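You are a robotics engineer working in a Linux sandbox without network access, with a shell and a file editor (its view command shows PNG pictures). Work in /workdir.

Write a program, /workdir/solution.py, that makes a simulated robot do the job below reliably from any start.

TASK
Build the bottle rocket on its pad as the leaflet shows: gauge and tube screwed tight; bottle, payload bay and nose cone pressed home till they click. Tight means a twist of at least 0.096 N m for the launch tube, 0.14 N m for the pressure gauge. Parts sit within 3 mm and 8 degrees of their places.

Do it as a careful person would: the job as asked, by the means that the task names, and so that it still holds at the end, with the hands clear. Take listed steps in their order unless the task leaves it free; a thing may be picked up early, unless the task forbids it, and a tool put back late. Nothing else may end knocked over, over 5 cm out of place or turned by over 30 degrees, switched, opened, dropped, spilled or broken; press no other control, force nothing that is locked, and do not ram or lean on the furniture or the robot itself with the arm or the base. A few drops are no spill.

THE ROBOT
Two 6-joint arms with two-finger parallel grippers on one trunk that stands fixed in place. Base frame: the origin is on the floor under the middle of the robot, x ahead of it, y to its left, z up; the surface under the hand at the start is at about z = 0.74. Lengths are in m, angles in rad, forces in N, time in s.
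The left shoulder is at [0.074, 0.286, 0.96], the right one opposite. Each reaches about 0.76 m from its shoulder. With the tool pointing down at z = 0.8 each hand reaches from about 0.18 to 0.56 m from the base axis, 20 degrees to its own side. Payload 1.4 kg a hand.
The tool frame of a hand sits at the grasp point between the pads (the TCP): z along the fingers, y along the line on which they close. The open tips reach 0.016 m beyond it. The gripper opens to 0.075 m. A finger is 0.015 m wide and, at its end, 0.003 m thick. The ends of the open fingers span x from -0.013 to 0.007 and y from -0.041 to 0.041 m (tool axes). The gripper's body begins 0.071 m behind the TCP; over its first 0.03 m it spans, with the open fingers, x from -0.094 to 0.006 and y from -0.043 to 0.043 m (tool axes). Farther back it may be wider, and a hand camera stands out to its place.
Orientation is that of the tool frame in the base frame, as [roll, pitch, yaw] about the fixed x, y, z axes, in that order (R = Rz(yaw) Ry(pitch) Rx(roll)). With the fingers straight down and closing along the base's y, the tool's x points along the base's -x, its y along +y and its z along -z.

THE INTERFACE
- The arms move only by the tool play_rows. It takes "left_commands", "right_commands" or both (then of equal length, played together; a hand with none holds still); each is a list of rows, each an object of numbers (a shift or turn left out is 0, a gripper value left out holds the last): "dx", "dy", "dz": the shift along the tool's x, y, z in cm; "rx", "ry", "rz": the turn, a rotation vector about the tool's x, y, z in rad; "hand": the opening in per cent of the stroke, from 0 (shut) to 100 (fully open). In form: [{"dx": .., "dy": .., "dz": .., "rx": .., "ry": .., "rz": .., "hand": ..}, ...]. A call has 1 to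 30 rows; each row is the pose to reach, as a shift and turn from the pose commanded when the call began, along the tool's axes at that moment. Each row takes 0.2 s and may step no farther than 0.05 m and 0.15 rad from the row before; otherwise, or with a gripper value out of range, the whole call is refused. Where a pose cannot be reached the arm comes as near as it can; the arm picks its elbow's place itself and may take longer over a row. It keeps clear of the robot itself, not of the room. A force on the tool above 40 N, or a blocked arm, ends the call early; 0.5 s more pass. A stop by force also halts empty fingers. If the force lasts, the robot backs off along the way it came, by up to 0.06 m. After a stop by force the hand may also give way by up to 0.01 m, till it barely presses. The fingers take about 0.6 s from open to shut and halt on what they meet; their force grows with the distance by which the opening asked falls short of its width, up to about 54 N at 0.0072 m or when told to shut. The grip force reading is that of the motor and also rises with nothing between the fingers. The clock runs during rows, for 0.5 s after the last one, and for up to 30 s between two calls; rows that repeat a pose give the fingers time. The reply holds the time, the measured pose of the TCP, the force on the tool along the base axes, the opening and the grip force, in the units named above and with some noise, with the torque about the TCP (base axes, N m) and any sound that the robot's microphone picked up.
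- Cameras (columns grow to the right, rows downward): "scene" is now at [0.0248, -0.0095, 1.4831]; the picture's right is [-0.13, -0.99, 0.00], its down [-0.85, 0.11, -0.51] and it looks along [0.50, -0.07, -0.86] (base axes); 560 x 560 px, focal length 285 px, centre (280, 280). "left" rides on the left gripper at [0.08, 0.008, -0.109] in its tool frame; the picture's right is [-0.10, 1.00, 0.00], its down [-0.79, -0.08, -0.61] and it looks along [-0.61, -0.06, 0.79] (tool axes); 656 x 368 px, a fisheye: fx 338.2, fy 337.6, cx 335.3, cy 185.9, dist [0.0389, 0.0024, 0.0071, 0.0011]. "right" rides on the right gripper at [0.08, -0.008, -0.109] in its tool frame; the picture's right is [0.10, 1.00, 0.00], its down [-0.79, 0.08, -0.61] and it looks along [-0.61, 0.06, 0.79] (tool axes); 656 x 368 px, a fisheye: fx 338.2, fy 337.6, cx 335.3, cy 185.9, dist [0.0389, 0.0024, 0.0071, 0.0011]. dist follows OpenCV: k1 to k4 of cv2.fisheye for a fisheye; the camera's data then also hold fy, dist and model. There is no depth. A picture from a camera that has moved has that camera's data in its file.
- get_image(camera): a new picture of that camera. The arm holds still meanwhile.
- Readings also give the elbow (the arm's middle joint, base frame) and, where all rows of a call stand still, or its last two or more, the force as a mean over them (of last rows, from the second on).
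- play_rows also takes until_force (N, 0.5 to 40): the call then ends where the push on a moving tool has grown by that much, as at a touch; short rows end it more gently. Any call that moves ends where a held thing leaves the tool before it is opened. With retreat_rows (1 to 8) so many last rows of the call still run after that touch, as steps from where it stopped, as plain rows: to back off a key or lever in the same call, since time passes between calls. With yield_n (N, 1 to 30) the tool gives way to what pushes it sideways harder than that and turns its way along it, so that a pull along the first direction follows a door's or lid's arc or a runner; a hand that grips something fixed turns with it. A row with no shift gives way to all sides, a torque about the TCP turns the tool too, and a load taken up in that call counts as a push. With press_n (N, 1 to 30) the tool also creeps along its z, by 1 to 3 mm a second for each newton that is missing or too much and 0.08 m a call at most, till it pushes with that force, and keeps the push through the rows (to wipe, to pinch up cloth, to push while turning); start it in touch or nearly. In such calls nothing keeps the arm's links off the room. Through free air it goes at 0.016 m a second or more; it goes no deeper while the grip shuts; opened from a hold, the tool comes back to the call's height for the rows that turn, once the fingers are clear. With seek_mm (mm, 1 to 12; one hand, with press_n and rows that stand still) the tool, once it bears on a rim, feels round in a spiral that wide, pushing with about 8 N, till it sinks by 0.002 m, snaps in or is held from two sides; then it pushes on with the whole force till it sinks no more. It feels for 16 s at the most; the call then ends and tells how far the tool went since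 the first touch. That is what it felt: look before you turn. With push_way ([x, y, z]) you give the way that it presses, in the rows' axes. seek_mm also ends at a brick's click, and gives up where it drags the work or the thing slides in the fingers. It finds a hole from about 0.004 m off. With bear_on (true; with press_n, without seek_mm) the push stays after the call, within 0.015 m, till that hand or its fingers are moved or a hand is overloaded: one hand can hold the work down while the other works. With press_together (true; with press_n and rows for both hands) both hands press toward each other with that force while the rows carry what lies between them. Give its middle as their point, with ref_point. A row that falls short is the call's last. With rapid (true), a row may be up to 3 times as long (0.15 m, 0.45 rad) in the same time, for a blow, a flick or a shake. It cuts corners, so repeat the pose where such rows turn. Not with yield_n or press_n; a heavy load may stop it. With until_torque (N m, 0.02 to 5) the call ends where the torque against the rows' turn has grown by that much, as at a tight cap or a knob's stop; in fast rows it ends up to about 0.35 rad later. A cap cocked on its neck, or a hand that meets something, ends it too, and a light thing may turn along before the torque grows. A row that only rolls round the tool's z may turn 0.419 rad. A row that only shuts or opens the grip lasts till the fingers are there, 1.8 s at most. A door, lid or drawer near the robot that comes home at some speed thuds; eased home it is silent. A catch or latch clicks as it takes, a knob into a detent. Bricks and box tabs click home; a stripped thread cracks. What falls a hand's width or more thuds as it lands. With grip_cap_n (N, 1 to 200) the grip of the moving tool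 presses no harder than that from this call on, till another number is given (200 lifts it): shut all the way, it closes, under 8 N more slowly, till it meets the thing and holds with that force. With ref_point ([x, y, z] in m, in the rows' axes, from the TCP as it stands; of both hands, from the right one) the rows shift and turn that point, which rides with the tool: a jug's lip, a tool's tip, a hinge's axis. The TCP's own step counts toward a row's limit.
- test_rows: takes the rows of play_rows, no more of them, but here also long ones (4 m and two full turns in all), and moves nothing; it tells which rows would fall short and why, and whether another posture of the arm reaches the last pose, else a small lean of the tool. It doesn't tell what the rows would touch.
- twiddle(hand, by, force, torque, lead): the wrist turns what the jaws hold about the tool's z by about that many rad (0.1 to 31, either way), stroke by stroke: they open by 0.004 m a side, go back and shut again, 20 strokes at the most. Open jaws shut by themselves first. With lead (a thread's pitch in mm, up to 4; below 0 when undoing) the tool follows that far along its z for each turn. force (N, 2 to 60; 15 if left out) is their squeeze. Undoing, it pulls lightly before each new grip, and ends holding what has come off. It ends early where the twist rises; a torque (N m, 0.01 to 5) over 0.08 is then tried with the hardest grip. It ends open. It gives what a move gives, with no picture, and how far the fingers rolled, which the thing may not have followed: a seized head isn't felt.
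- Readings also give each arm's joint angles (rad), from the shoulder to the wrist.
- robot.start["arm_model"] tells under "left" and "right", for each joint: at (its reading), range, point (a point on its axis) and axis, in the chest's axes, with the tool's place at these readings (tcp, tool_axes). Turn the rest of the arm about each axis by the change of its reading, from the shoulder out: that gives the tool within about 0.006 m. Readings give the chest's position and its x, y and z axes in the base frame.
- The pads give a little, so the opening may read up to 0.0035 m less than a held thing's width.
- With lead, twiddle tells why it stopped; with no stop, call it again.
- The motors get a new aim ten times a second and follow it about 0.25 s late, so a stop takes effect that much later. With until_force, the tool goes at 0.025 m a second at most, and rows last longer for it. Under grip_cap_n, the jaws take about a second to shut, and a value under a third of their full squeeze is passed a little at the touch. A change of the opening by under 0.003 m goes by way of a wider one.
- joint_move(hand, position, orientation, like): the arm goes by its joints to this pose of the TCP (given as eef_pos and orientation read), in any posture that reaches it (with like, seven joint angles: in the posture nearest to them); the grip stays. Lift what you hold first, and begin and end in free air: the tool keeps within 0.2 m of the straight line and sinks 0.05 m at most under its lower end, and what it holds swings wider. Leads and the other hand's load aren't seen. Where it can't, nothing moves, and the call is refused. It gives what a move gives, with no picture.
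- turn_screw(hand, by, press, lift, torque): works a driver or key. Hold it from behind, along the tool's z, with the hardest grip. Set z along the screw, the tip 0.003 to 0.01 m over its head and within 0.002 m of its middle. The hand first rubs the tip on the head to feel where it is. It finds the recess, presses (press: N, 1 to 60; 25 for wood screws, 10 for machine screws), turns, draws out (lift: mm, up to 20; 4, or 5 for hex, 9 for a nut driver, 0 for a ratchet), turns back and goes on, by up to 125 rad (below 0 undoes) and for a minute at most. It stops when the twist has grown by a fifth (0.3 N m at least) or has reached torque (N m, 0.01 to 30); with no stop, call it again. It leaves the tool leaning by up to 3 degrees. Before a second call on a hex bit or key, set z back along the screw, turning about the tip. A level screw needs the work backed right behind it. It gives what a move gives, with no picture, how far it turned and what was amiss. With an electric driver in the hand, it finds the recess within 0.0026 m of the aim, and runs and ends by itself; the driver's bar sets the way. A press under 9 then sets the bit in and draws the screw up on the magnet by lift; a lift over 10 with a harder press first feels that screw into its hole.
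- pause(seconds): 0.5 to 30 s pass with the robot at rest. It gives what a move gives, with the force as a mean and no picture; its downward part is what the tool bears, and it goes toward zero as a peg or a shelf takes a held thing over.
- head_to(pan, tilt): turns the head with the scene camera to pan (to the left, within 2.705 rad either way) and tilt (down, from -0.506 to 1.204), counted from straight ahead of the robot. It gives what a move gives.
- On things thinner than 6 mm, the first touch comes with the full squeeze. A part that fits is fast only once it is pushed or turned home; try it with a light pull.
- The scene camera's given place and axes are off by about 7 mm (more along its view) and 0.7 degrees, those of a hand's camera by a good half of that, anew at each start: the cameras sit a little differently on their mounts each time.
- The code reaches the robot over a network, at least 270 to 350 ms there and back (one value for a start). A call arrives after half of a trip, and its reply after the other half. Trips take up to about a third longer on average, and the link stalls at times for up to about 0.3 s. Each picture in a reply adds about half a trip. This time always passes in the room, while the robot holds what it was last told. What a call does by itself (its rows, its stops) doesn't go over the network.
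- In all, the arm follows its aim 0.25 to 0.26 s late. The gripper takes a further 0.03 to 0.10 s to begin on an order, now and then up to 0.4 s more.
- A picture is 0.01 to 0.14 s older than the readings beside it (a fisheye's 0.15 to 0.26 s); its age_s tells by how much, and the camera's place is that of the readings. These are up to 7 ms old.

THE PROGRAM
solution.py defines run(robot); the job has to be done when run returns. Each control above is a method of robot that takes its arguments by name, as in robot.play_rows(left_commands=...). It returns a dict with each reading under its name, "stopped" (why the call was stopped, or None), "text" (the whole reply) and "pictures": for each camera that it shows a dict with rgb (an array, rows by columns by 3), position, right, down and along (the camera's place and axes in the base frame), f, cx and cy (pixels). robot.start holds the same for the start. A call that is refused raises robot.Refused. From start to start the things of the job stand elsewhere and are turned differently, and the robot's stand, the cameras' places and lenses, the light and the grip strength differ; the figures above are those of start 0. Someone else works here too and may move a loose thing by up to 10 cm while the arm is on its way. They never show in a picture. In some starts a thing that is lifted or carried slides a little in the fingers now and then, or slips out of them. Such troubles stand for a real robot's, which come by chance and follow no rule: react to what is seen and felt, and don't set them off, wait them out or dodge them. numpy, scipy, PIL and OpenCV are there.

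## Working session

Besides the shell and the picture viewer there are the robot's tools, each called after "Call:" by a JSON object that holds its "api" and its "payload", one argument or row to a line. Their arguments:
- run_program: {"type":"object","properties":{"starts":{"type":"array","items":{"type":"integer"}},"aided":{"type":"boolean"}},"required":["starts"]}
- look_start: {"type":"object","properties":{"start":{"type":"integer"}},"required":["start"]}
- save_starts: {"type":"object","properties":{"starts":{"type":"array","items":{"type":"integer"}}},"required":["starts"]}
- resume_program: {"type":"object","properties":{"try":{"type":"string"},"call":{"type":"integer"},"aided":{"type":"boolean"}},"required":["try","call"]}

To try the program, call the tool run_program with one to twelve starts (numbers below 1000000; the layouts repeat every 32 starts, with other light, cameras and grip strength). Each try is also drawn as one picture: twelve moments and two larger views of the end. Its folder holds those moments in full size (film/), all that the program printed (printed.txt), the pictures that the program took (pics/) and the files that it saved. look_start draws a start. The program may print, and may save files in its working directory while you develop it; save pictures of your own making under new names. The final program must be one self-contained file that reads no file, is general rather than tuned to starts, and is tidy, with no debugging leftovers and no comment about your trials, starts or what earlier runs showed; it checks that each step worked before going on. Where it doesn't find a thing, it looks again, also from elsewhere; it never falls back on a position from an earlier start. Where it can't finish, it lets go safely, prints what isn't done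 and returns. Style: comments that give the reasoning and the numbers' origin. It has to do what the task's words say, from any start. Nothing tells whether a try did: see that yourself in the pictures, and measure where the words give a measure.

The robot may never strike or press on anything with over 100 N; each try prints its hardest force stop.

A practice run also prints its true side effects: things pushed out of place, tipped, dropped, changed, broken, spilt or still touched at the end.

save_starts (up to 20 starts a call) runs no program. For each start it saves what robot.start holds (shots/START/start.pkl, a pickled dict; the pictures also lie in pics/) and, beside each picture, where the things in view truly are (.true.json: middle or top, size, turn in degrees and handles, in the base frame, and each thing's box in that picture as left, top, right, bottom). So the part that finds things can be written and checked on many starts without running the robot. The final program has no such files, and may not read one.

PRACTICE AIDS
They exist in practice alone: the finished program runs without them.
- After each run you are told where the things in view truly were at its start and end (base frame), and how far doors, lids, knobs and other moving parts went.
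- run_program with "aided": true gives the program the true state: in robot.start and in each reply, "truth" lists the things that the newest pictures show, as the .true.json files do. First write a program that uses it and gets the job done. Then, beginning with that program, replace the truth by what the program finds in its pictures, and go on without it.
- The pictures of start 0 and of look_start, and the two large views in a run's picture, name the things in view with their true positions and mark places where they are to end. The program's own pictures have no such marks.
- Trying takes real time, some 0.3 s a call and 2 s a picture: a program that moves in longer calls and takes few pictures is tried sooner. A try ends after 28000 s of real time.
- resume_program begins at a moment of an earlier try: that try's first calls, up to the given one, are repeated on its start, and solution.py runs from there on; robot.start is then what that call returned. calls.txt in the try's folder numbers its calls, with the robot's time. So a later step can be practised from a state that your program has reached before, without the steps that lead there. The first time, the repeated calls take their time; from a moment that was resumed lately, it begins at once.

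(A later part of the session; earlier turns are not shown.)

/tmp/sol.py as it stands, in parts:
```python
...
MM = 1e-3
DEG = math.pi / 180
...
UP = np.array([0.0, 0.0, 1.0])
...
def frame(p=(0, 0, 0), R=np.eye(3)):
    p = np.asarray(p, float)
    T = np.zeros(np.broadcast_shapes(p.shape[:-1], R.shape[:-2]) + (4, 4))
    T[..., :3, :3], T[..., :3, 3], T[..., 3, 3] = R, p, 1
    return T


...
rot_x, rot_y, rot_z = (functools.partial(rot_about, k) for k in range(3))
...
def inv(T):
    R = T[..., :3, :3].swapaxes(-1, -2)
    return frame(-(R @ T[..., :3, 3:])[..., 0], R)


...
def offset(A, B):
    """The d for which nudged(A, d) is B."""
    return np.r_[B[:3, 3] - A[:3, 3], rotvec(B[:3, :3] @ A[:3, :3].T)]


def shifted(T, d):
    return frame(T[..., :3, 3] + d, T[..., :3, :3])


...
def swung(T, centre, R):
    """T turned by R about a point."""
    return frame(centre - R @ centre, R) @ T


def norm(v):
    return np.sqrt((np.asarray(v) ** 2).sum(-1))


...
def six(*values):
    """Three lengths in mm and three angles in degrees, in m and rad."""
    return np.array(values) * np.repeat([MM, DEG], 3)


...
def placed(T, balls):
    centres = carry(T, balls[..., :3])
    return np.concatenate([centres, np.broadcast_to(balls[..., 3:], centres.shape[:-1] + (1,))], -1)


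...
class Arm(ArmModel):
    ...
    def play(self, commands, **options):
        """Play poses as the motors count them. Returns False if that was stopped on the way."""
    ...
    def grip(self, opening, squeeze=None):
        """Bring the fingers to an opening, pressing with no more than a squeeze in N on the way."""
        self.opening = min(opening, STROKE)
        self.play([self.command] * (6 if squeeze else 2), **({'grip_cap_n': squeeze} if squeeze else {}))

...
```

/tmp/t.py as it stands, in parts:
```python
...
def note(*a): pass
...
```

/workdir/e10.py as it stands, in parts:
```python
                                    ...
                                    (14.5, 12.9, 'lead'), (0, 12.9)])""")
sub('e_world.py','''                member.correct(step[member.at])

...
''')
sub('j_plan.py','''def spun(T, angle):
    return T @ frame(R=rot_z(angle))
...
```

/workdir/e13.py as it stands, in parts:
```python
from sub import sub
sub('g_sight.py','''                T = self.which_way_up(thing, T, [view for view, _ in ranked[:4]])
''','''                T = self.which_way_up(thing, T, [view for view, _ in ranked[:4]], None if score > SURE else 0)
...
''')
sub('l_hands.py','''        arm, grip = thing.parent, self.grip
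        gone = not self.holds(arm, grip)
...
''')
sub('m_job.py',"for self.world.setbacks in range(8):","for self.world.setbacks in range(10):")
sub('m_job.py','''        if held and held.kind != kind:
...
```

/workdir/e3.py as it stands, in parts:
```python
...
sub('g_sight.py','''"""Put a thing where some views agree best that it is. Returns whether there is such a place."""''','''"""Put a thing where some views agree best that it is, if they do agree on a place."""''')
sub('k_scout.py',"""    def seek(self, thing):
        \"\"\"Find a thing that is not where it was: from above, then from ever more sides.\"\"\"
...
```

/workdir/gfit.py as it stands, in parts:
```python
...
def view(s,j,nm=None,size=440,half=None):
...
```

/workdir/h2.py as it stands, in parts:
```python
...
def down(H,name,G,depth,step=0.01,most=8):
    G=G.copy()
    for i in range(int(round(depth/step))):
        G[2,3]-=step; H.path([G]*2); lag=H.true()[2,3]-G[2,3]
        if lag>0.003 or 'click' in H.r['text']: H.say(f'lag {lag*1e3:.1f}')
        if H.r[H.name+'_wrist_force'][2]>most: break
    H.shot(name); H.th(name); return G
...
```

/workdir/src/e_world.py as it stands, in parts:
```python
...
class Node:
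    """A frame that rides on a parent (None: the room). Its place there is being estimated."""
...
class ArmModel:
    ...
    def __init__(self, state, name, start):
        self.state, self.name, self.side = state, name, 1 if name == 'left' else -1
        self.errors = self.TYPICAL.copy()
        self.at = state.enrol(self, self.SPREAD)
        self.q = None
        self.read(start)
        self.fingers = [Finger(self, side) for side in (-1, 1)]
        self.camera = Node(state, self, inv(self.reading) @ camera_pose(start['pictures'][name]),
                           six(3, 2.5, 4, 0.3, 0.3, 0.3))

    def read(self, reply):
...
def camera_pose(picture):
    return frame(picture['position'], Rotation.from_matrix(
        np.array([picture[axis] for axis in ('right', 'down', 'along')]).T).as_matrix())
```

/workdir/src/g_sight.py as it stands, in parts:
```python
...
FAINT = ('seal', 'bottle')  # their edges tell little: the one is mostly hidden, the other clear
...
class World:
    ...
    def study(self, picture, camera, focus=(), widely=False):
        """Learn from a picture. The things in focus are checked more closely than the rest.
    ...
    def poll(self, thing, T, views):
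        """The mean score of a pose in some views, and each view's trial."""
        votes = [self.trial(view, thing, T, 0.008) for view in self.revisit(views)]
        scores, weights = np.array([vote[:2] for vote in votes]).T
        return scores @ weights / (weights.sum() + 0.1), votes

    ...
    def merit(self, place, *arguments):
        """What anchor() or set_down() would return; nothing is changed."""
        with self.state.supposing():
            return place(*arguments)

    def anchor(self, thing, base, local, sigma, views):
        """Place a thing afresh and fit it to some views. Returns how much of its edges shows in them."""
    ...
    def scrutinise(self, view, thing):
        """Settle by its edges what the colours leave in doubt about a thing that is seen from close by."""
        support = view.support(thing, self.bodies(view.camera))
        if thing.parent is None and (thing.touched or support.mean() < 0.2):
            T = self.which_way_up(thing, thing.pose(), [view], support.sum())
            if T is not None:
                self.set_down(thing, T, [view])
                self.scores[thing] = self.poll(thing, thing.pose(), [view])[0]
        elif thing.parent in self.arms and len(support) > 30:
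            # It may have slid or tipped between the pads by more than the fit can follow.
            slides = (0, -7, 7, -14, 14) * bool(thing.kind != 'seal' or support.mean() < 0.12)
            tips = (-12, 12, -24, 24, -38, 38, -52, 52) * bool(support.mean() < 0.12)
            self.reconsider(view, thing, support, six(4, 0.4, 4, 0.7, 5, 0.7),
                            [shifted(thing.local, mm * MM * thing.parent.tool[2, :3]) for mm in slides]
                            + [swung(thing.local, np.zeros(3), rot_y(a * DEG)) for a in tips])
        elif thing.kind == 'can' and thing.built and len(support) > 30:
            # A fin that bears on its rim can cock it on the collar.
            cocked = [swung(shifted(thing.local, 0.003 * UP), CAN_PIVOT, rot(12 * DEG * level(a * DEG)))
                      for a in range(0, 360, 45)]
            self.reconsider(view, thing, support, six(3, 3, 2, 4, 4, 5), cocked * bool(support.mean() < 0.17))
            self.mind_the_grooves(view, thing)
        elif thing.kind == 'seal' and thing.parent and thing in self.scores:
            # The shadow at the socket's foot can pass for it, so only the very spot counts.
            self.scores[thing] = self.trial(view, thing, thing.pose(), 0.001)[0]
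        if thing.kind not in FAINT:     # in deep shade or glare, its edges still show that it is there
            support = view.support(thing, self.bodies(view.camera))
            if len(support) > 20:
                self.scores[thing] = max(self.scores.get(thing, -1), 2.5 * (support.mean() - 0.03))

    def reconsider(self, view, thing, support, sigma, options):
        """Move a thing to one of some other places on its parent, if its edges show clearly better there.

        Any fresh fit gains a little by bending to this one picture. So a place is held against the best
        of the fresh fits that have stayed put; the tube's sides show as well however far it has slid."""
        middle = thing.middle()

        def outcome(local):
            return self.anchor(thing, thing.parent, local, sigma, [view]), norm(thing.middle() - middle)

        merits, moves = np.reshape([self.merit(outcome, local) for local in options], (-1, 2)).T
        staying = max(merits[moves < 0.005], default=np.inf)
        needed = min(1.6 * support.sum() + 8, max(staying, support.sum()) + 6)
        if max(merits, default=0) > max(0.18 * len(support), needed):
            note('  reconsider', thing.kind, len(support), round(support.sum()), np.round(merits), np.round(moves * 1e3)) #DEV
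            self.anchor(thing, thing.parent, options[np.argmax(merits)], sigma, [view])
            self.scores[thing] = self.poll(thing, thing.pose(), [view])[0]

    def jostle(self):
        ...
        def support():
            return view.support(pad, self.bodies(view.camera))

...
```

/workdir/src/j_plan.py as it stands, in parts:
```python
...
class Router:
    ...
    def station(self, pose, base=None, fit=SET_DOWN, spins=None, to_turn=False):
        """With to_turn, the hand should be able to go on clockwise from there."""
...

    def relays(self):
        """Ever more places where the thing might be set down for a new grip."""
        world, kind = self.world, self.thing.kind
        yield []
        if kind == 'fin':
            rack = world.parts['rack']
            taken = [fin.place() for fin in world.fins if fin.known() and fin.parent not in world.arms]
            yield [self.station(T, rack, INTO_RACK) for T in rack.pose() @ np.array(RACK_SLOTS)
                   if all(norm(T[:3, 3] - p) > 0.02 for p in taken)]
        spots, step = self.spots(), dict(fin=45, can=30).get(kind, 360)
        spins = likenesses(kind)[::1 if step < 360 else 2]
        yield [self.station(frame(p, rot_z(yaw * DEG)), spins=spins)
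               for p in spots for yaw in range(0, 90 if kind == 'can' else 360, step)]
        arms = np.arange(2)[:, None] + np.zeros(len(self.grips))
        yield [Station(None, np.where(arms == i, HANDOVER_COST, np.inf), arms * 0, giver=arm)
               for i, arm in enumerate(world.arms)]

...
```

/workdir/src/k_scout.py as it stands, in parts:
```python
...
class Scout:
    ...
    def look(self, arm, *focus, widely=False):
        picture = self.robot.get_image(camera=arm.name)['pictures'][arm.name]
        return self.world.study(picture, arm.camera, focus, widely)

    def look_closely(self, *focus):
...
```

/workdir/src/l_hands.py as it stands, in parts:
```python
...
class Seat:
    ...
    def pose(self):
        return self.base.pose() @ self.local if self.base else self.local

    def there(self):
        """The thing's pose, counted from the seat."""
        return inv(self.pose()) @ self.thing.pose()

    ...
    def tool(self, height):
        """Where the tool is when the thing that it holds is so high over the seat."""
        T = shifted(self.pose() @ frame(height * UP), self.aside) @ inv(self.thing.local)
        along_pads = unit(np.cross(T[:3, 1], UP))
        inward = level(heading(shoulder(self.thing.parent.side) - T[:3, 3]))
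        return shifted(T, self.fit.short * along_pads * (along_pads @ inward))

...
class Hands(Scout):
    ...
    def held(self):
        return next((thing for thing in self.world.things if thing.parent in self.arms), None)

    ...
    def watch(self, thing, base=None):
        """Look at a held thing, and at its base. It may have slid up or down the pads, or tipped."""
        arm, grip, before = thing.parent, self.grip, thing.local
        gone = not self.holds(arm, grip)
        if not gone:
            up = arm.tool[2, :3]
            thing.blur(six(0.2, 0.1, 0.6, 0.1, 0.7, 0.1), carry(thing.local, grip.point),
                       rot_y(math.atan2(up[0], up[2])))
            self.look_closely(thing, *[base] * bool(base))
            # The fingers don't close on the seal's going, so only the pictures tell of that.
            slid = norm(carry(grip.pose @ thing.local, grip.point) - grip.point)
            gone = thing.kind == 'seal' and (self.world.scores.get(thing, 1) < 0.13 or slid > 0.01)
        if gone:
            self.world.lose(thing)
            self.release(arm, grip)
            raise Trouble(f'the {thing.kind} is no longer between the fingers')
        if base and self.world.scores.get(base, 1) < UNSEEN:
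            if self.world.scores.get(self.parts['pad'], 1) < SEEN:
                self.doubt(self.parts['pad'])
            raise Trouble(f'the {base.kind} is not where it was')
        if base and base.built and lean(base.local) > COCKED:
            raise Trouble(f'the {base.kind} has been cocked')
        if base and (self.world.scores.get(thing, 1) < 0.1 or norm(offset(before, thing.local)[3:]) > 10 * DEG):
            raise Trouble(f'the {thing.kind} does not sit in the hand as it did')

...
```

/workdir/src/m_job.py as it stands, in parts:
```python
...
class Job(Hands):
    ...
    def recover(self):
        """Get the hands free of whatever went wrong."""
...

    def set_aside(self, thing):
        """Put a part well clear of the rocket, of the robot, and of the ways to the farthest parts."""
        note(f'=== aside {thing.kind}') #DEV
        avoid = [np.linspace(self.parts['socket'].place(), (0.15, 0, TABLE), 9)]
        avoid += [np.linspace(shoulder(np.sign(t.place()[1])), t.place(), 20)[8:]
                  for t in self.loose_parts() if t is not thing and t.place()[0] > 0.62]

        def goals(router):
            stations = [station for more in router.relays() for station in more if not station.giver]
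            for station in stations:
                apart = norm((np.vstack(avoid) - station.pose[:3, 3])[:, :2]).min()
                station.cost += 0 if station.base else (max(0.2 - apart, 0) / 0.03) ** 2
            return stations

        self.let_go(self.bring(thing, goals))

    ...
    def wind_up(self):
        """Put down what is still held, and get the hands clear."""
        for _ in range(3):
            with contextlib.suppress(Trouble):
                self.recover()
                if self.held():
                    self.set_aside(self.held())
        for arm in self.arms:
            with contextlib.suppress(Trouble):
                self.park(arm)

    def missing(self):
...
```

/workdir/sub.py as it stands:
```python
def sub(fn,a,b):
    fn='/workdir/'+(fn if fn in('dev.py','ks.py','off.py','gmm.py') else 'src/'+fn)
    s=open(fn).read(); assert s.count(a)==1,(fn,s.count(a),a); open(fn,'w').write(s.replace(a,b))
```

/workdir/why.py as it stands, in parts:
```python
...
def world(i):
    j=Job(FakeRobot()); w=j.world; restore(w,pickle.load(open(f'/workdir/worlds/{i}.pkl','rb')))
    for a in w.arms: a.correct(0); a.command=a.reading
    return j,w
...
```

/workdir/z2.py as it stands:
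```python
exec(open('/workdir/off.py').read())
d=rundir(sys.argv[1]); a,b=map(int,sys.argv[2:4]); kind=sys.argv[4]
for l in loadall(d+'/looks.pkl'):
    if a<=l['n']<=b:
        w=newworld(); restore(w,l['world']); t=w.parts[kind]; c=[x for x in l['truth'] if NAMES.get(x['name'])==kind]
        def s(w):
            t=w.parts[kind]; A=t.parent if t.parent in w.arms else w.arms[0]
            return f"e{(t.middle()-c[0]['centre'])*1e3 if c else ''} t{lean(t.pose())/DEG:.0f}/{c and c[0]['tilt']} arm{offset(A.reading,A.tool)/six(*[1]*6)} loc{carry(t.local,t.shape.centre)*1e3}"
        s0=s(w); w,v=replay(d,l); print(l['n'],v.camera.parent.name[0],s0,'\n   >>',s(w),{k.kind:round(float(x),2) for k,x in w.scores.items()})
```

```bash
cd /workdir; export OMP_NUM_THREADS=1 OPENBLAS_NUM_THREADS=1; cp -r src old/src_062; cat > e1.py <<'E'
from sub import sub
sub('g_sight.py','''            slides = (0, -7, 7, -14, 14) * bool(thing.kind != 'seal' or support.mean() < 0.12)
            tips = (-12, 12, -24, 24, -38, 38, -52, 52) * bool(support.mean() < 0.12)
            self.reconsider(view, thing, support, six(4, 0.4, 4, 0.7, 5, 0.7),
                            [shifted(thing.local, mm * MM * thing.parent.tool[2, :3]) for mm in slides]
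                            + [swung(thing.local, np.zeros(3), rot_y(a * DEG)) for a in tips])
''','''            # Each change is mm upward, mm along the pads, and degrees.
            astray, up = support.mean() < 0.12, thing.parent.tool[2, :3]
            changes = {(rise, 0, 0) for rise in (-7, 7, -14, 14) if astray or thing.kind != 'seal'}
            changes |= {(0, 0, tip) for tip in (-12, 12, -24, 24, -38, 38, -52, 52) if astray}
            if astray and view.camera.parent is not thing.parent and thing.kind not in FAINT:
                changes |= set(itertools.product((0, -7, 7, -14, 14), (0, -8, 8), (0, -12, 12)))
            self.reconsider(view, thing, support, six(4, 0.4, 4, 0.7, 5, 0.7), [
                shifted(swung(thing.local, np.zeros(3), rot_y(tip * DEG)),
                        (rise * up + along * np.cross(up, [0, 1, 0])) * MM) for rise, along, tip in changes])
''')
sub('g_sight.py','''    def reconsider(self, view, thing, support, sigma, options):
        """Move a thing to one of some other places on its parent, if its edges show clearly better there.

        Any fresh fit gains a little by bending to this one picture. So a place is held against the best
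        of the fresh fits that have stayed put; the tube's sides show as well however far it has slid."""
        middle = thing.middle()

        def outcome(local):
            return self.anchor(thing, thing.parent, local, sigma, [view]), norm(thing.middle() - middle)

        merits, moves = np.reshape([self.merit(outcome, local) for local in options], (-1, 2)).T
        staying = max(merits[moves < 0.005], default=np.inf)
        needed = min(1.6 * support.sum() + 8, max(staying, support.sum()) + 6)
        if max(merits, default=0) > max(0.18 * len(support), needed):
            note('  reconsider', thing.kind, len(support), round(support.sum()), np.round(merits), np.round(moves * 1e3)) #DEV
            self.anchor(thing, thing.parent, options[np.argmax(merits)], sigma, [view])
            self.scores[thing] = self.poll(thing, thing.pose(), [view])[0]
''','''    def reconsider(self, view, thing, support, sigma, others):
        """Fit a thing afresh, where it is or at one of some other places on its parent, if its edges
        then show clearly better.

        Any fresh fit gains a little by bending to this one picture. So one that moves the thing is held
        against those that leave it where it is; the tube's sides show as well however far it has slid."""
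        if not others:
            return
        middle, options = thing.middle(), [thing.local, *others]

        def outcome(local):
            return self.anchor(thing, thing.parent, local, sigma, [view]), norm(thing.middle() - middle)

        merits, moves = np.array([self.merit(outcome, local) for local in options]).T
        moves[0] = 0
        staying = max(*merits[moves < 0.005], support.sum())
        needed = np.where(moves < 0.005, 1.6 * support.sum() + 8, staying + 7)
        best = np.argmax(merits * (merits > needed))
        if merits[best] > max(0.18 * len(support), needed[best]):
            note('  reconsider', thing.kind, len(support), round(support.sum()), 'best', round(merits[best]), 'of', len(options), 'staying', round(staying), 'move', round(moves[best] * 1e3)) #DEV
            self.anchor(thing, thing.parent, options[best], sigma, [view])
            self.scores[thing] = self.poll(thing, thing.pose(), [view])[0]
''')
sub('k_scout.py','''        picture = self.robot.get_image(camera=arm.name)['pictures'][arm.name]
        return self.world.study(picture, arm.camera, focus, widely)
''','''        for _ in range(3):
            picture = self.robot.get_image(camera=arm.name)['pictures'][arm.name]
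            # An arm at rest creeps by up to 3 mm. If it still swings, the picture can't be placed.
            if norm(offset(arm.reading @ arm.camera_mount, camera_pose(picture)) / six(4, 4, 4, 1, 1, 1)) < 1:
                break
            note('  swinging', offset(arm.reading @ arm.camera_mount, camera_pose(picture)) / six(*[1] * 6)) #DEV
            arm.play([arm.command])
        return self.world.study(picture, arm.camera, focus, widely)
''')
sub('e_world.py','''        self.camera = Node(state, self, inv(self.reading) @ camera_pose(start['pictures'][name]),
                           six(3, 2.5, 4, 0.3, 0.3, 0.3))
''','''        self.camera_mount = inv(self.reading) @ camera_pose(start['pictures'][name])
        self.camera = Node(state, self, self.camera_mount, six(3, 2.5, 4, 0.3, 0.3, 0.3))
''')
sub('l_hands.py','''        if base and (self.world.scores.get(thing, 1) < 0.1 or norm(offset(before, thing.local)[3:]) > 10 * DEG):
''','''        faint = self.world.scores.get(thing, 1) < 0.1 - 0.05 * self.world.setbacks
        if base and (faint or norm(offset(before, thing.local)[3:]) > 10 * DEG):
''')
sub('j_plan.py','''    def relays(self):
        """Ever more places where the thing might be set down for a new grip."""''','''    def relays(self, height=0):
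        """Ever more places where the thing might be set down for a new grip, or let go from a height."""''')
sub('j_plan.py','''self.station(frame(p, rot_z(yaw * DEG)), spins=spins)''','''self.station(frame(p + height * UP, rot_z(yaw * DEG)), spins=spins)''')
sub('m_job.py','''    def set_aside(self, thing):''','''    def set_aside(self, thing, height=0):''')
sub('m_job.py','''for more in router.relays() for station in more if not station.giver]''','''for more in router.relays(height) for station in more if not station.giver]''')
sub('m_job.py','''        """Put down what is still held, and get the hands clear."""
        for _ in range(3):
            with contextlib.suppress(Trouble):
                self.recover()
                if self.held():
                    self.set_aside(self.held())
''','''        """Put down what is still held, as low as the hand can get it, and get the hands clear."""
        for height in (0, 0, 0.01, 0.02, 0.04):
            with contextlib.suppress(Trouble):
                self.recover()
            with contextlib.suppress(Trouble):
                if self.held():
                    self.set_aside(self.held(), height)
        if self.held():
            print(f'The {self.held().kind} is still in the hand: there is no safe way to put it down.')
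''')
E
python3 e1.py; python3 build.py; python3 z2.py 061_start206 150 150 tube;  python3 z2.py 061_start206 157 172 tube | cut -c1-200; python3 z2.py 061_start203 182 189 tube | cut -c1-200
```

```text
3060 lines
150 l e[11.8 -9.2  2. ] t0/1 arm[ -5.2 -10.2  23.9  -2.4  -5.5   0.6] loc[26.   0.  18.6] 
   >> e[12.  -9.9  2.2] t1/1 arm[ -5.2 -10.2  23.9  -2.4  -5.5   0.6] loc[25.8 -0.7 18.7] {'tube': 0.06}
157 r e[ -3.6 -10.   10.5] t5/11 arm[ -7.2 -13.4  19.8  -4.2  -4.7   0.6] loc[19.2 -0.6 12.1] 
   >> e[-3.6 -9.9 10.6] t5/11 arm[ -7.2 -13.3  19.9  -4.2  -4.7   0.6] loc[19.2 -0.6 12.1] {'pad': 0.77, 'stand': 0.9, 'can': 0.99, 'seal': 0.78, 'socket': 0.7, 'tube': -0.17}
160 l e[-2.  -6.2 11.6] t2/7 arm[ -8.3 -12.6  21.1  -4.2  -4.5   0.6] loc[19.2 -0.6 12.1] 
   >> e[-0.3 -5.8 10.7] t2/7 arm[ -6.8 -12.3  20.2  -4.1  -4.6   0.7] loc[19.2 -0.6 12.2] {'stand': 1.0, 'bay': 0.53, 'seal': 0.89, 'tube': 0.18}
161 r e[-0.3 -5.8 10.7] t2/7 arm[ -6.8 -12.3  20.2  -4.1  -4.6   0.7] loc[19.2 -0.6 12.2] 
   >> e[ 0.  -5.8 10.6] t2/7 arm[ -6.7 -12.3  20.2  -4.1  -4.6   0.6] loc[19.1 -0.6 12.5] {'pad': 0.76, 'stand': 0.92, 'can': 0.96, 'seal': 0.82, 'socket': 0.62, 'tube': -0.06}
167 l e[ 0.5 -5.6 11.1] t2/7 arm[ -6.8 -13.   20.2  -4.1  -4.6   0.6] loc[19.1 -0.6 12.5] 
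   >> e[ 1.5 -5.6 10.8] t3/7 arm[ -6.6 -13.   20.3  -4.1  -4.6   0.6] loc[19.2 -0.6 13.4] {'bay': 0.64, 'tube': 0.17}
168 r e[ 1.5 -5.6 10.8] t3/7 arm[ -6.6 -13.   20.3  -4.1  -4.6   0.6] loc[19.2 -0.6 13.4] 
   >> e[ 9.3 -6.5  1.9] t5/7 arm[ -6.5 -13.   20.3  -4.1  -4.6   0.6] loc[24.8 -0.6 23.8] {'pad': 0.78, 'stand': 0.92, 'can': 0.96, 'seal': 0.82, 'socket': 0.77, 'tube': 0.46}
171 l e[ 2.4 -4.  11. ] t1/9 arm[ -5.9 -13.5  19.8  -4.   -4.7   0.6] loc[19.2 -0.6 13.4] 
   >> e[ 1.9 -5.5 10.9] t1/9 arm[ -6.5 -15.1  20.   -4.1  -4.7   0.5] loc[19.3 -0.5 13.6] {'stand': 0.97, 'bay': 0.55, 'seal': 0.91, 'tube': 0.2}
172 r e[ 1.9 -6.6 10.9] t1/9 arm[ -6.5 -15.1  20.   -4.1  -4.7   0.5] loc[19.3 -0.5 13.6] 
   >> e[ 8.9 -7.3  1.1] t9/9 arm[ -6.5 -15.1  19.9  -4.1  -4.7   0.5] loc[25.6 -0.6 23.8] {'pad': 0.75, 'stand': 0.92, 'can': 0.96, 'seal': 0.82, 'socket': 0.64, 'tube': 0.87}
182 l e[  8.9 -10.9  -0. ] t1/2 arm[-0.3  4.4  2.2 -0.8 -0.1 -0.4] loc[23.8  0.  22.5] 
   >> e[ 6.6 -5.6  2.5] t8/2 arm[ 0.4  5.2  1.4 -0.7 -0.2 -0.4] loc[24.7  0.6 16.3] {'rack': 0.81, 'bay': 0.86, 'ballast': 0.56, 'tube': 0.52}
184 l e[8.3 1.4 1.1] t0/8 arm[-0.6  1.7 -2.1 -0.4  0.4 -0.3] loc[24.7  0.6 16.3] 
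   >> e[8.6 1.9 1. ] t1/8 arm[-0.2  2.2 -1.4 -0.3  0.3 -0.3] loc[25.3  0.6 16.8] {'rack': 0.92, 'stand': 0.93, 'collar': 0.97, 'bay': 0.79, 'ballast': 0.71, 'bottle': 0.88, 'tube': 0.74}
188 l e[10.1  2.5  1.5] t0/8 arm[-0.1  2.3 -1.4 -0.3  0.3 -0.3] loc[25.3  0.6 16.8] 
   >> e[9.2 1.4 0.9] t0/8 arm[-1.   1.3 -1.7 -0.3  0.4 -0.4] loc[25.5  0.6 17. ] {'rack': 0.91, 'stand': 0.96, 'collar': 0.88, 'bay': 0.76, 'ballast': 0.74, 'bottle': 0.91, 'tube': 0.75}
189 r e[9.2 1.4 0.9] t0/8 arm[-1.   1.3 -1.7 -0.3  0.4 -0.4] loc[25.5  0.6 17. ] 
   >> e[ 2.  -0.6  1.9] t8/8 arm[-0.9  1.3 -1.7 -0.3  0.4 -0.4] loc[30.5  0.6 11.4] {'pad': 0.73, 'stand': 0.89, 'bay': 0.74, 'ballast': 0.72, 'socket': 0.75, 'tube': 0.6}
```

```bash
cd /workdir; cat src/a_base.py src/d_arm_model.py src/c_parts.py
```

```text
import contextlib
import dataclasses
import functools
import itertools
import math
import operator
from dataclasses import dataclass

import cv2
import numpy as np
from scipy.ndimage import minimum_filter1d
from scipy.sparse.csgraph import dijkstra
from scipy.spatial import ConvexHull
from scipy.spatial.distance import cdist
from scipy.spatial.transform import Rotation

MM = 1e-3
DEG = math.pi / 180
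TURN = 2 * math.pi
TABLE = 0.74
UP = np.array([0.0, 0.0, 1.0])


class Trouble(Exception):
    """A step did not go as planned; it may be tried again."""


# ---------------------------------------------------------------------------
# Rigid motions, as 4 x 4 matrices (most helpers take stacks of them too)
# ---------------------------------------------------------------------------

def frame(p=(0, 0, 0), R=np.eye(3)):
    p = np.asarray(p, float)
    T = np.zeros(np.broadcast_shapes(p.shape[:-1], R.shape[:-2]) + (4, 4))
    T[..., :3, :3], T[..., :3, 3], T[..., 3, 3] = R, p, 1
    return T


def rot(w):
    """The rotation matrix of a rotation vector."""
    x, y, z = w
    a = math.sqrt(x * x + y * y + z * z) + 1e-12
    K = np.array([[0, -z, y], [z, 0, -x], [-y, x, 0]]) / a
    return np.eye(3) + math.sin(a) * K + (1 - math.cos(a)) * K @ K


def rot_about(k, a):
    i, j = (k + 1) % 3, (k + 2) % 3
    R = np.zeros(np.shape(a) + (3, 3))
    R[..., k, k] = 1
    R[..., i, i] = R[..., j, j] = np.cos(a)
    R[..., j, i] = np.sin(a)
    R[..., i, j] = -R[..., j, i]
    return R


rot_x, rot_y, rot_z = (functools.partial(rot_about, k) for k in range(3))


def rotvec(R):
    return Rotation.from_matrix(R[..., :3, :3]).as_rotvec()


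def inv(T):
    R = T[..., :3, :3].swapaxes(-1, -2)
    return frame(-(R @ T[..., :3, 3:])[..., 0], R)


def carry(T, points):
    points = np.asarray(points, float)
    if points.ndim == 1:
        return T[..., :3, :3] @ points + T[..., :3, 3]
    return points @ T[..., :3, :3].swapaxes(-1, -2) + T[..., None, :3, 3]


def nudged(T, d):
    """T shifted by d[:3] and turned about its own origin by d[3:], both in the outer axes."""
    return frame(T[..., :3, 3] + d[:3], rot(d[3:]) @ T[..., :3, :3])


def offset(A, B):
    """The d for which nudged(A, d) is B."""
    return np.r_[B[:3, 3] - A[:3, 3], rotvec(B[:3, :3] @ A[:3, :3].T)]


def shifted(T, d):
    return frame(T[..., :3, 3] + d, T[..., :3, :3])


def spun(T, angle):
    """T turned about its own z."""
    return T @ frame(R=rot_z(angle))


def swung(T, centre, R):
    """T turned by R about a point."""
    return frame(centre - R @ centre, R) @ T


def norm(v):
    return np.sqrt((np.asarray(v) ** 2).sum(-1))


def unit(v):
    return v / (norm(v)[..., None] + 1e-12)


def wrap(a, period=TURN):
    return (a + period / 2) % period - period / 2


def heading(v):
    return np.arctan2(v[..., 1], v[..., 0])


def level(a):
    return np.stack([np.cos(a), np.sin(a), np.zeros_like(a)], -1)


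def lean(T):
    return math.acos(np.clip(T[2, 2], -1, 1))


def onto(a, b):
    """The smallest rotation that takes the direction a to b."""
    axis = np.cross(a, b)
    return rot(unit(axis) * math.atan2(norm(axis), np.dot(a, b)))


def twists(axes, points):
    """Columns (shift of the world's origin, turn) of unit turns about the given lines."""
    return np.hstack([np.cross(points, axes), axes]).T


def pose_twists(origin, axes=np.eye(3)):
    """The twists of three shifts along, and three turns about, the columns of axes."""
    return np.hstack([np.vstack([axes, np.zeros((3, 3))]), twists(axes.T, origin)])


def six(*values):
    """Three lengths in mm and three angles in degrees, in m and rad."""
    return np.array(values) * np.repeat([MM, DEG], 3)


# ---------------------------------------------------------------------------
# The arms' kinematics
# ---------------------------------------------------------------------------

# Link lengths and joint ranges are those of robot.start["arm_model"]. The angles here are the
# right arm's six moving joints; the left arm is the same arm on the other side.
DOWN = np.diag([-1.0, 1.0, -1.0])
UPPER_ARM, FOREARM, WRIST_LINK = 0.264, np.array([0.245, 0, 0.06]), 0.074
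WRIST = np.array([-0.044, 0, -0.1663])      # where the last two axes meet, in the tool's frame
# The elbow is kept from straightening fully, and from folding the hand into the upper arm.
JOINT_LOW = np.array([-1.9, -1.51, 0.36, -1.51, 0.35, -2.03])
JOINT_HIGH = np.array([1.9, 2.03, 2.66, 1.51, 2.79, 2.03])


def shoulder(side):
    return np.array([0.06, 0.3 * side, 0.96])


def pointing(yaw, tilt):
    """The tool's axes with the fingers leaning from straight down by tilt, toward yaw."""
    return rot_z(yaw) @ rot_y(-tilt) @ DOWN


def forward(side, q):
    """A point on each joint's axis, these axes, and the tool's pose."""
    q = np.moveaxis(q, -1, 0)
    R0 = rot_z(q[0])
    R1, R2 = R0 @ rot_y(q[1]), R0 @ rot_y(q[1] + q[2] - TURN / 4)
    R3 = R0 @ rot_y(q[1] + q[2] + q[3] - TURN / 2)
    R4 = R3 @ rot_x(TURN / 4 - q[4])
    R5 = R4 @ rot_z(-q[5]) @ DOWN
    links = [shoulder(side) + 0 * R0[..., 0], 0.02 * R0[..., 0], UPPER_ARM * R1[..., 2],
             R2 @ FOREARM, -WRIST_LINK * R3[..., 2], 0 * R0[..., 0]]
    points = np.cumsum(np.stack(links, -2), -2)
    axes = np.stack([R0[..., 2], R0[..., 1], R0[..., 1], R0[..., 1], -R3[..., 0], R5[..., 2]], -2)
    return points, axes, frame(points[..., 5, :] - R5 @ WRIST, R5)


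def inverse(side, T):
    """The joint angles for a pose of the tool; out of reach, the elbow comes out straight."""
    wrist = carry(T, WRIST) - shoulder(side)
    q0 = heading(wrist)
    M = rot_z(-q0) @ T[..., :3, :3] @ DOWN
    pitch = np.arctan2(M[..., 0, 2], M[..., 2, 2])
    aside = -np.arcsin(np.clip(M[..., 1, 2], -1, 1))
    N = rot_x(-aside) @ rot_y(-pitch) @ M
    out = norm(wrist[..., :2]) - 0.02 + WRIST_LINK * np.sin(pitch)
    high = wrist[..., 2] + WRIST_LINK * np.cos(pitch)
    a, b = UPPER_ARM, norm(FOREARM)
    bend = np.arccos(np.clip((out ** 2 + high ** 2 - a * a - b * b) / (2 * a * b), -1, 1))
    q1 = np.arctan2(out, high) - np.arctan2(b * np.sin(bend), a + b * np.cos(bend))
    q2 = bend + math.atan2(FOREARM[2], FOREARM[0])
    return np.stack([q0, q1, q2, pitch - q1 - q2 + TURN / 2, TURN / 4 - aside,
                     -heading(N[..., 0])], -1)


def slack(q):
    """How far the nearest joint is from the end of its range."""
    return np.minimum(q - JOINT_LOW, JOINT_HIGH - q).min(-1)


def weight_torques(q):
    """Roughly the torques, in N m, that the arm's own weight puts on joints 1 to 4."""
    _, q1, q2, q3, q4, _ = np.moveaxis(q, -1, 0)
    pitch = q1 + q2 + q3 - TURN / 2
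    third = -np.sin(pitch) * (0.8 + 0.53 * np.sin(q4))
    second = third + 17.6 * (FOREARM[0] * np.sin(q1 + q2) - FOREARM[2] * np.cos(q1 + q2))
    return np.stack([second + 7.5 * np.sin(q1), second, third,
                     0.53 * np.cos(pitch) * np.cos(q4)], -1)


# ---------------------------------------------------------------------------
# The things on the table and the robot's own body, as measured from pictures
# ---------------------------------------------------------------------------

# Each part's frame has its origin in the middle of its foot (a fin's: under the back of its
# T-shaped root, x toward the tip). The colour 'any' stands for what is clear or has no one colour.
# 'lit' is white that faces the sky, and so is brighter than the table.
COLOURS = ['table', 'green', 'red', 'yellow', 'blue', 'orange', 'wood', 'white', 'lit', 'grey', 'lead',
           'black', 'brass', 'paper', 'hand', 'any']
WHITE, LIT, ANY = map(COLOURS.index, ('white', 'lit', 'any'))
PAD_TOP = 22 * MM
SOCKET_PLACE, STUD_PLACE = (-0.028, -0.001, PAD_TOP), (0.0835, -0.0365, PAD_TOP)
RACK_SLOTS = [frame([-0.0255, y, 0.006]) for y in (-0.063, -0.021, 0.021, 0.063)]
STAND_HOLE = frame([-0.05, 0, 0.006])
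CAN_PIVOT = 0.024 * UP      # over the collar's foot; the can rocks about it as on a ball
RAILS = [frame(0.03075 * level(k * TURN / 4) + 0.0115 * UP, rot_z(k * TURN / 4)) for k in range(4)]


def ring(colour, inner, outer, height):
    profile = [(inner, 0), (outer, 0), (outer, height), (inner, height), (inner, 0)]
    return Shape().turned(colour, profile, soft=[4]).post(outer, 0, height)


def can_shape():
    can = Shape().turned('blue', [(19.4, 0), (29.7, 0), (29.7, 63), (27.8, 63), (27.8, 12),
                                  (19.4, 2), (19.4, 0)], soft=[4, 5])
    for k, s in itertools.product(range(4), (-1, 1)):
        place = frame(R=rot_z(k * TURN / 4))
        can.box('blue', (28.5, 38), (s * 5.6, s * 8), (8, 55.8), place=place)
        can.box('blue', (35.1, 37.99), (s * 2.65, s * 6), (8.01, 55.79), place=place)
    return can.post(30, 0, 63).solid((-38, 38), (-8, 8), (8, 56)).solid((-8, 8), (-38, 38), (8, 56))


def fin_shape():
    blade = [(3, 0), (55.1, 0), (55.1, 21.2), (11.9, 64), (3, 64)]
    # The root counts as 7 mm longer than it is, so that fingers on the blade keep well off it.
    fin = Shape().box('red', (0, 4.1), (-5, 5), (0, 64)).solid((0, 11.5), (-5, 5), (0, 64))
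    for x, z in (55, 26), (45, 37), (34, 48), (23, 58), (13, 64):
        fin.solid((0, x), (-2, 2), (0, z))
    return fin.block('red', [(x, y, z) for x, z in blade for y in (-2, 2)])


def rack_shape():
    rack = Shape().box('wood', (-42, 42), (-80.5, 80.5), (0, 5.5))
    for slot, s in itertools.product(RACK_SLOTS, (-1, 1)):
        rack.box('wood', (9, 51), (s * 2.5, s * 7), (-1, 9), place=slot, edges=False)
    return rack.solid((-42, 42), (-81, 81), (0, 6)).solid((-17, 26), (-70, 70), (0, 15))


def leaflet_shape():
    """A card that leans back on a folded foot; x runs along it, y away from its reader."""
    slope = frame(R=rot_x(-0.5))
    # Only its lowest part is told by its colour: the rest is full of print, and has the wall behind it.
    sheet = (Shape().box('paper', (-210, 210), (0, 2), (0, 90), place=slope)
             .box('any', (-210, 210), (0, 2), (90, 302), place=slope)
             .box('green', (94, 191), (-0.2, 1), (18, 75), place=slope))
    for z in range(0, 260, 20):
        sheet.solid((-215, 215), (0.54 * z - 3, 190), (z, z + 20))
    return sheet


SHAPES = {name: shape.done() for name, shape in dict(
    pad=Shape().box('green', (-113, 113), (-70, 70), (0, 20.5))
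    .solid((-113, 113), (-70, 70), (0, 22)).solid((113, 133), (-30, 30), (0, 16)),
    socket=Shape().turned('grey', [(16.1, -1), (16.1, 20), (11.7, 20), (10.2, 18), (10.2, 2),
                                   (0, 2)], soft=[4]).post(16, 0, 20),
    stud=Shape().turned('brass', [(5, -1), (5, 9), (4, 10), (0, 10)], soft=[1]).post(6, 0, 12),
    rack=rack_shape(),
    stand=Shape().box('wood', (-85.5, 85.5), (-32, 32), (0, 22))
    .solid((-86, 86), (-32, 32), (0, 22)),
    leaflet=leaflet_shape(),
    rocket=Shape().turned('any', [(0, 0), (30, 0), (30, 180), (0, 180)]).post(30, 0, 180).post(80, 50, 100),
    gauge=Shape().turned('brass', [(0, 0), (11.5, 0), (11.5, 13.2, 'black'), (19.7, 13.2),
                                   (19.7, 28), (18, 28, 'lit'), (0, 28)])
    .post(12, 0, 13).post(20, 13, 28),
    tube=ring('white', 6.5, 10, 95),
    seal=ring('black', 10.5, 16.5, 7.4),
    collar=Shape().turned('yellow', [(17.3, 0), (29.1, 0), (29.1, 4.4), (23.9, 4.4), (23.9, 46),
                                     (17.3, 46), (17.3, 0)], soft=[6]).post(29, 0, 5).post(24, 0, 46),
    can=can_shape(),
    fin=fin_shape(),
    bottle=Shape().turned('any', [(13, 0), (13.9, 12.8, 'red'), (13.9, 16.5, 'any'), (15, 18), (13, 22),
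                                  (25, 60), (26, 79.3, 'red'), (26, 88.3, 'any'), (26, 96.3, 'red'),
                                  (26, 105.5, 'any'), (25.5, 132), (18, 139), (0, 139)])
    .post(16, 0, 40).post(26, 40, 139),
    bay=Shape().turned('white', [(0, 22), (26.9, 22), (26.9, 0), (30.2, 0), (30.2, 24), (26.2, 24),
                                 (26.2, 32.6), (23.3, 32.6), (23.3, 24, 'lit'), (0, 24)], soft=[1])
    .post(30, 0, 24).post(26, 0, 33),
    ballast=Shape().turned('lead', [(0, 0), (21.25, 0), (21.25, 18), (14.5, 18, 'black'),
                                    (14.5, 12.9, 'lead'), (0, 12.9)]).post(21.3, 0, 18),
    chute=Shape().turned('orange', [(0, 0), (10.7, 0), (13.6, 2.9), (13.6, 14.9, 'white'),
                                    (13.6, 19.5, 'orange'), (13.6, 31.1), (10.7, 34), (0, 34)])
    .post(14, 0, 34),
    nose=Shape().turned('red', [(0, 50), (26.7, 30), (26.7, 0), (29.1, 0), (29.2, 20), (29.6, 35),
                                (28.3, 50), (24.5, 62), (17.7, 75), (11, 84), (5.7, 90.5), (0, 93)],
                        soft=[1])
    .post(29.6, 0, 56).post(24, 0, 72).post(15, 0, 87).post(6, 0, 93),
).items()}

# A finger's cross-sections from the tip back: z, x of its front and back, y of its inner and
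# outer face at the front, y of its outer face at the back; y counts from where the pads meet.
FINGER = np.array([(15.0, 6.6, -5.7, 0.0, 2.65, 2.65),
                   (-12.1, 6.5, -28.4, 0.65, 7.6, 5.0),
                   (-50.5, 6.7, -64.7, 3.7, 23.3, 9.0),
                   (-60.0, 4.5, -80.0, 4.5, 25.2, 12.0)])


def finger_shape(side):
    finger = Shape()
    rings = [[(front, side * inner, z), (front, side * outer, z), (back, side * inner, z),
              (back, side * thin, z)] for z, front, back, inner, outer, thin in FINGER]
    for a, b in zip(rings, rings[1:]):
        finger.block('hand', a + b)
    return finger.done()


FINGERS = {side: finger_shape(side) for side in (-1, 1)}
# The gripper's body with its slides, its motor, and the camera on its stalk, in the tool's frame.
PALM = (Shape().box('any', (-94, 8), (-58, 58), (-101, -61))
        .box('any', (-80, -8), (-36, 36), (-200, -101))
        .box('any', (-10, 66), (-12, 12), (-135, -112)).done())
CAMERA_CASE = Shape().box('any', (62, 100), (-24, 24), (-132, -92)).done()
TRUNK = (Shape().box('any', (-80, 160), (-435, 435), (795, 857))
         .solid((-80, 165), (-440, 440), (790, 862)).post(60, 857, 1500).done())
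LINK = Shape().turned('any', [(0, -50), (56, -50), (56, 310), (0, 310)]).done()
```

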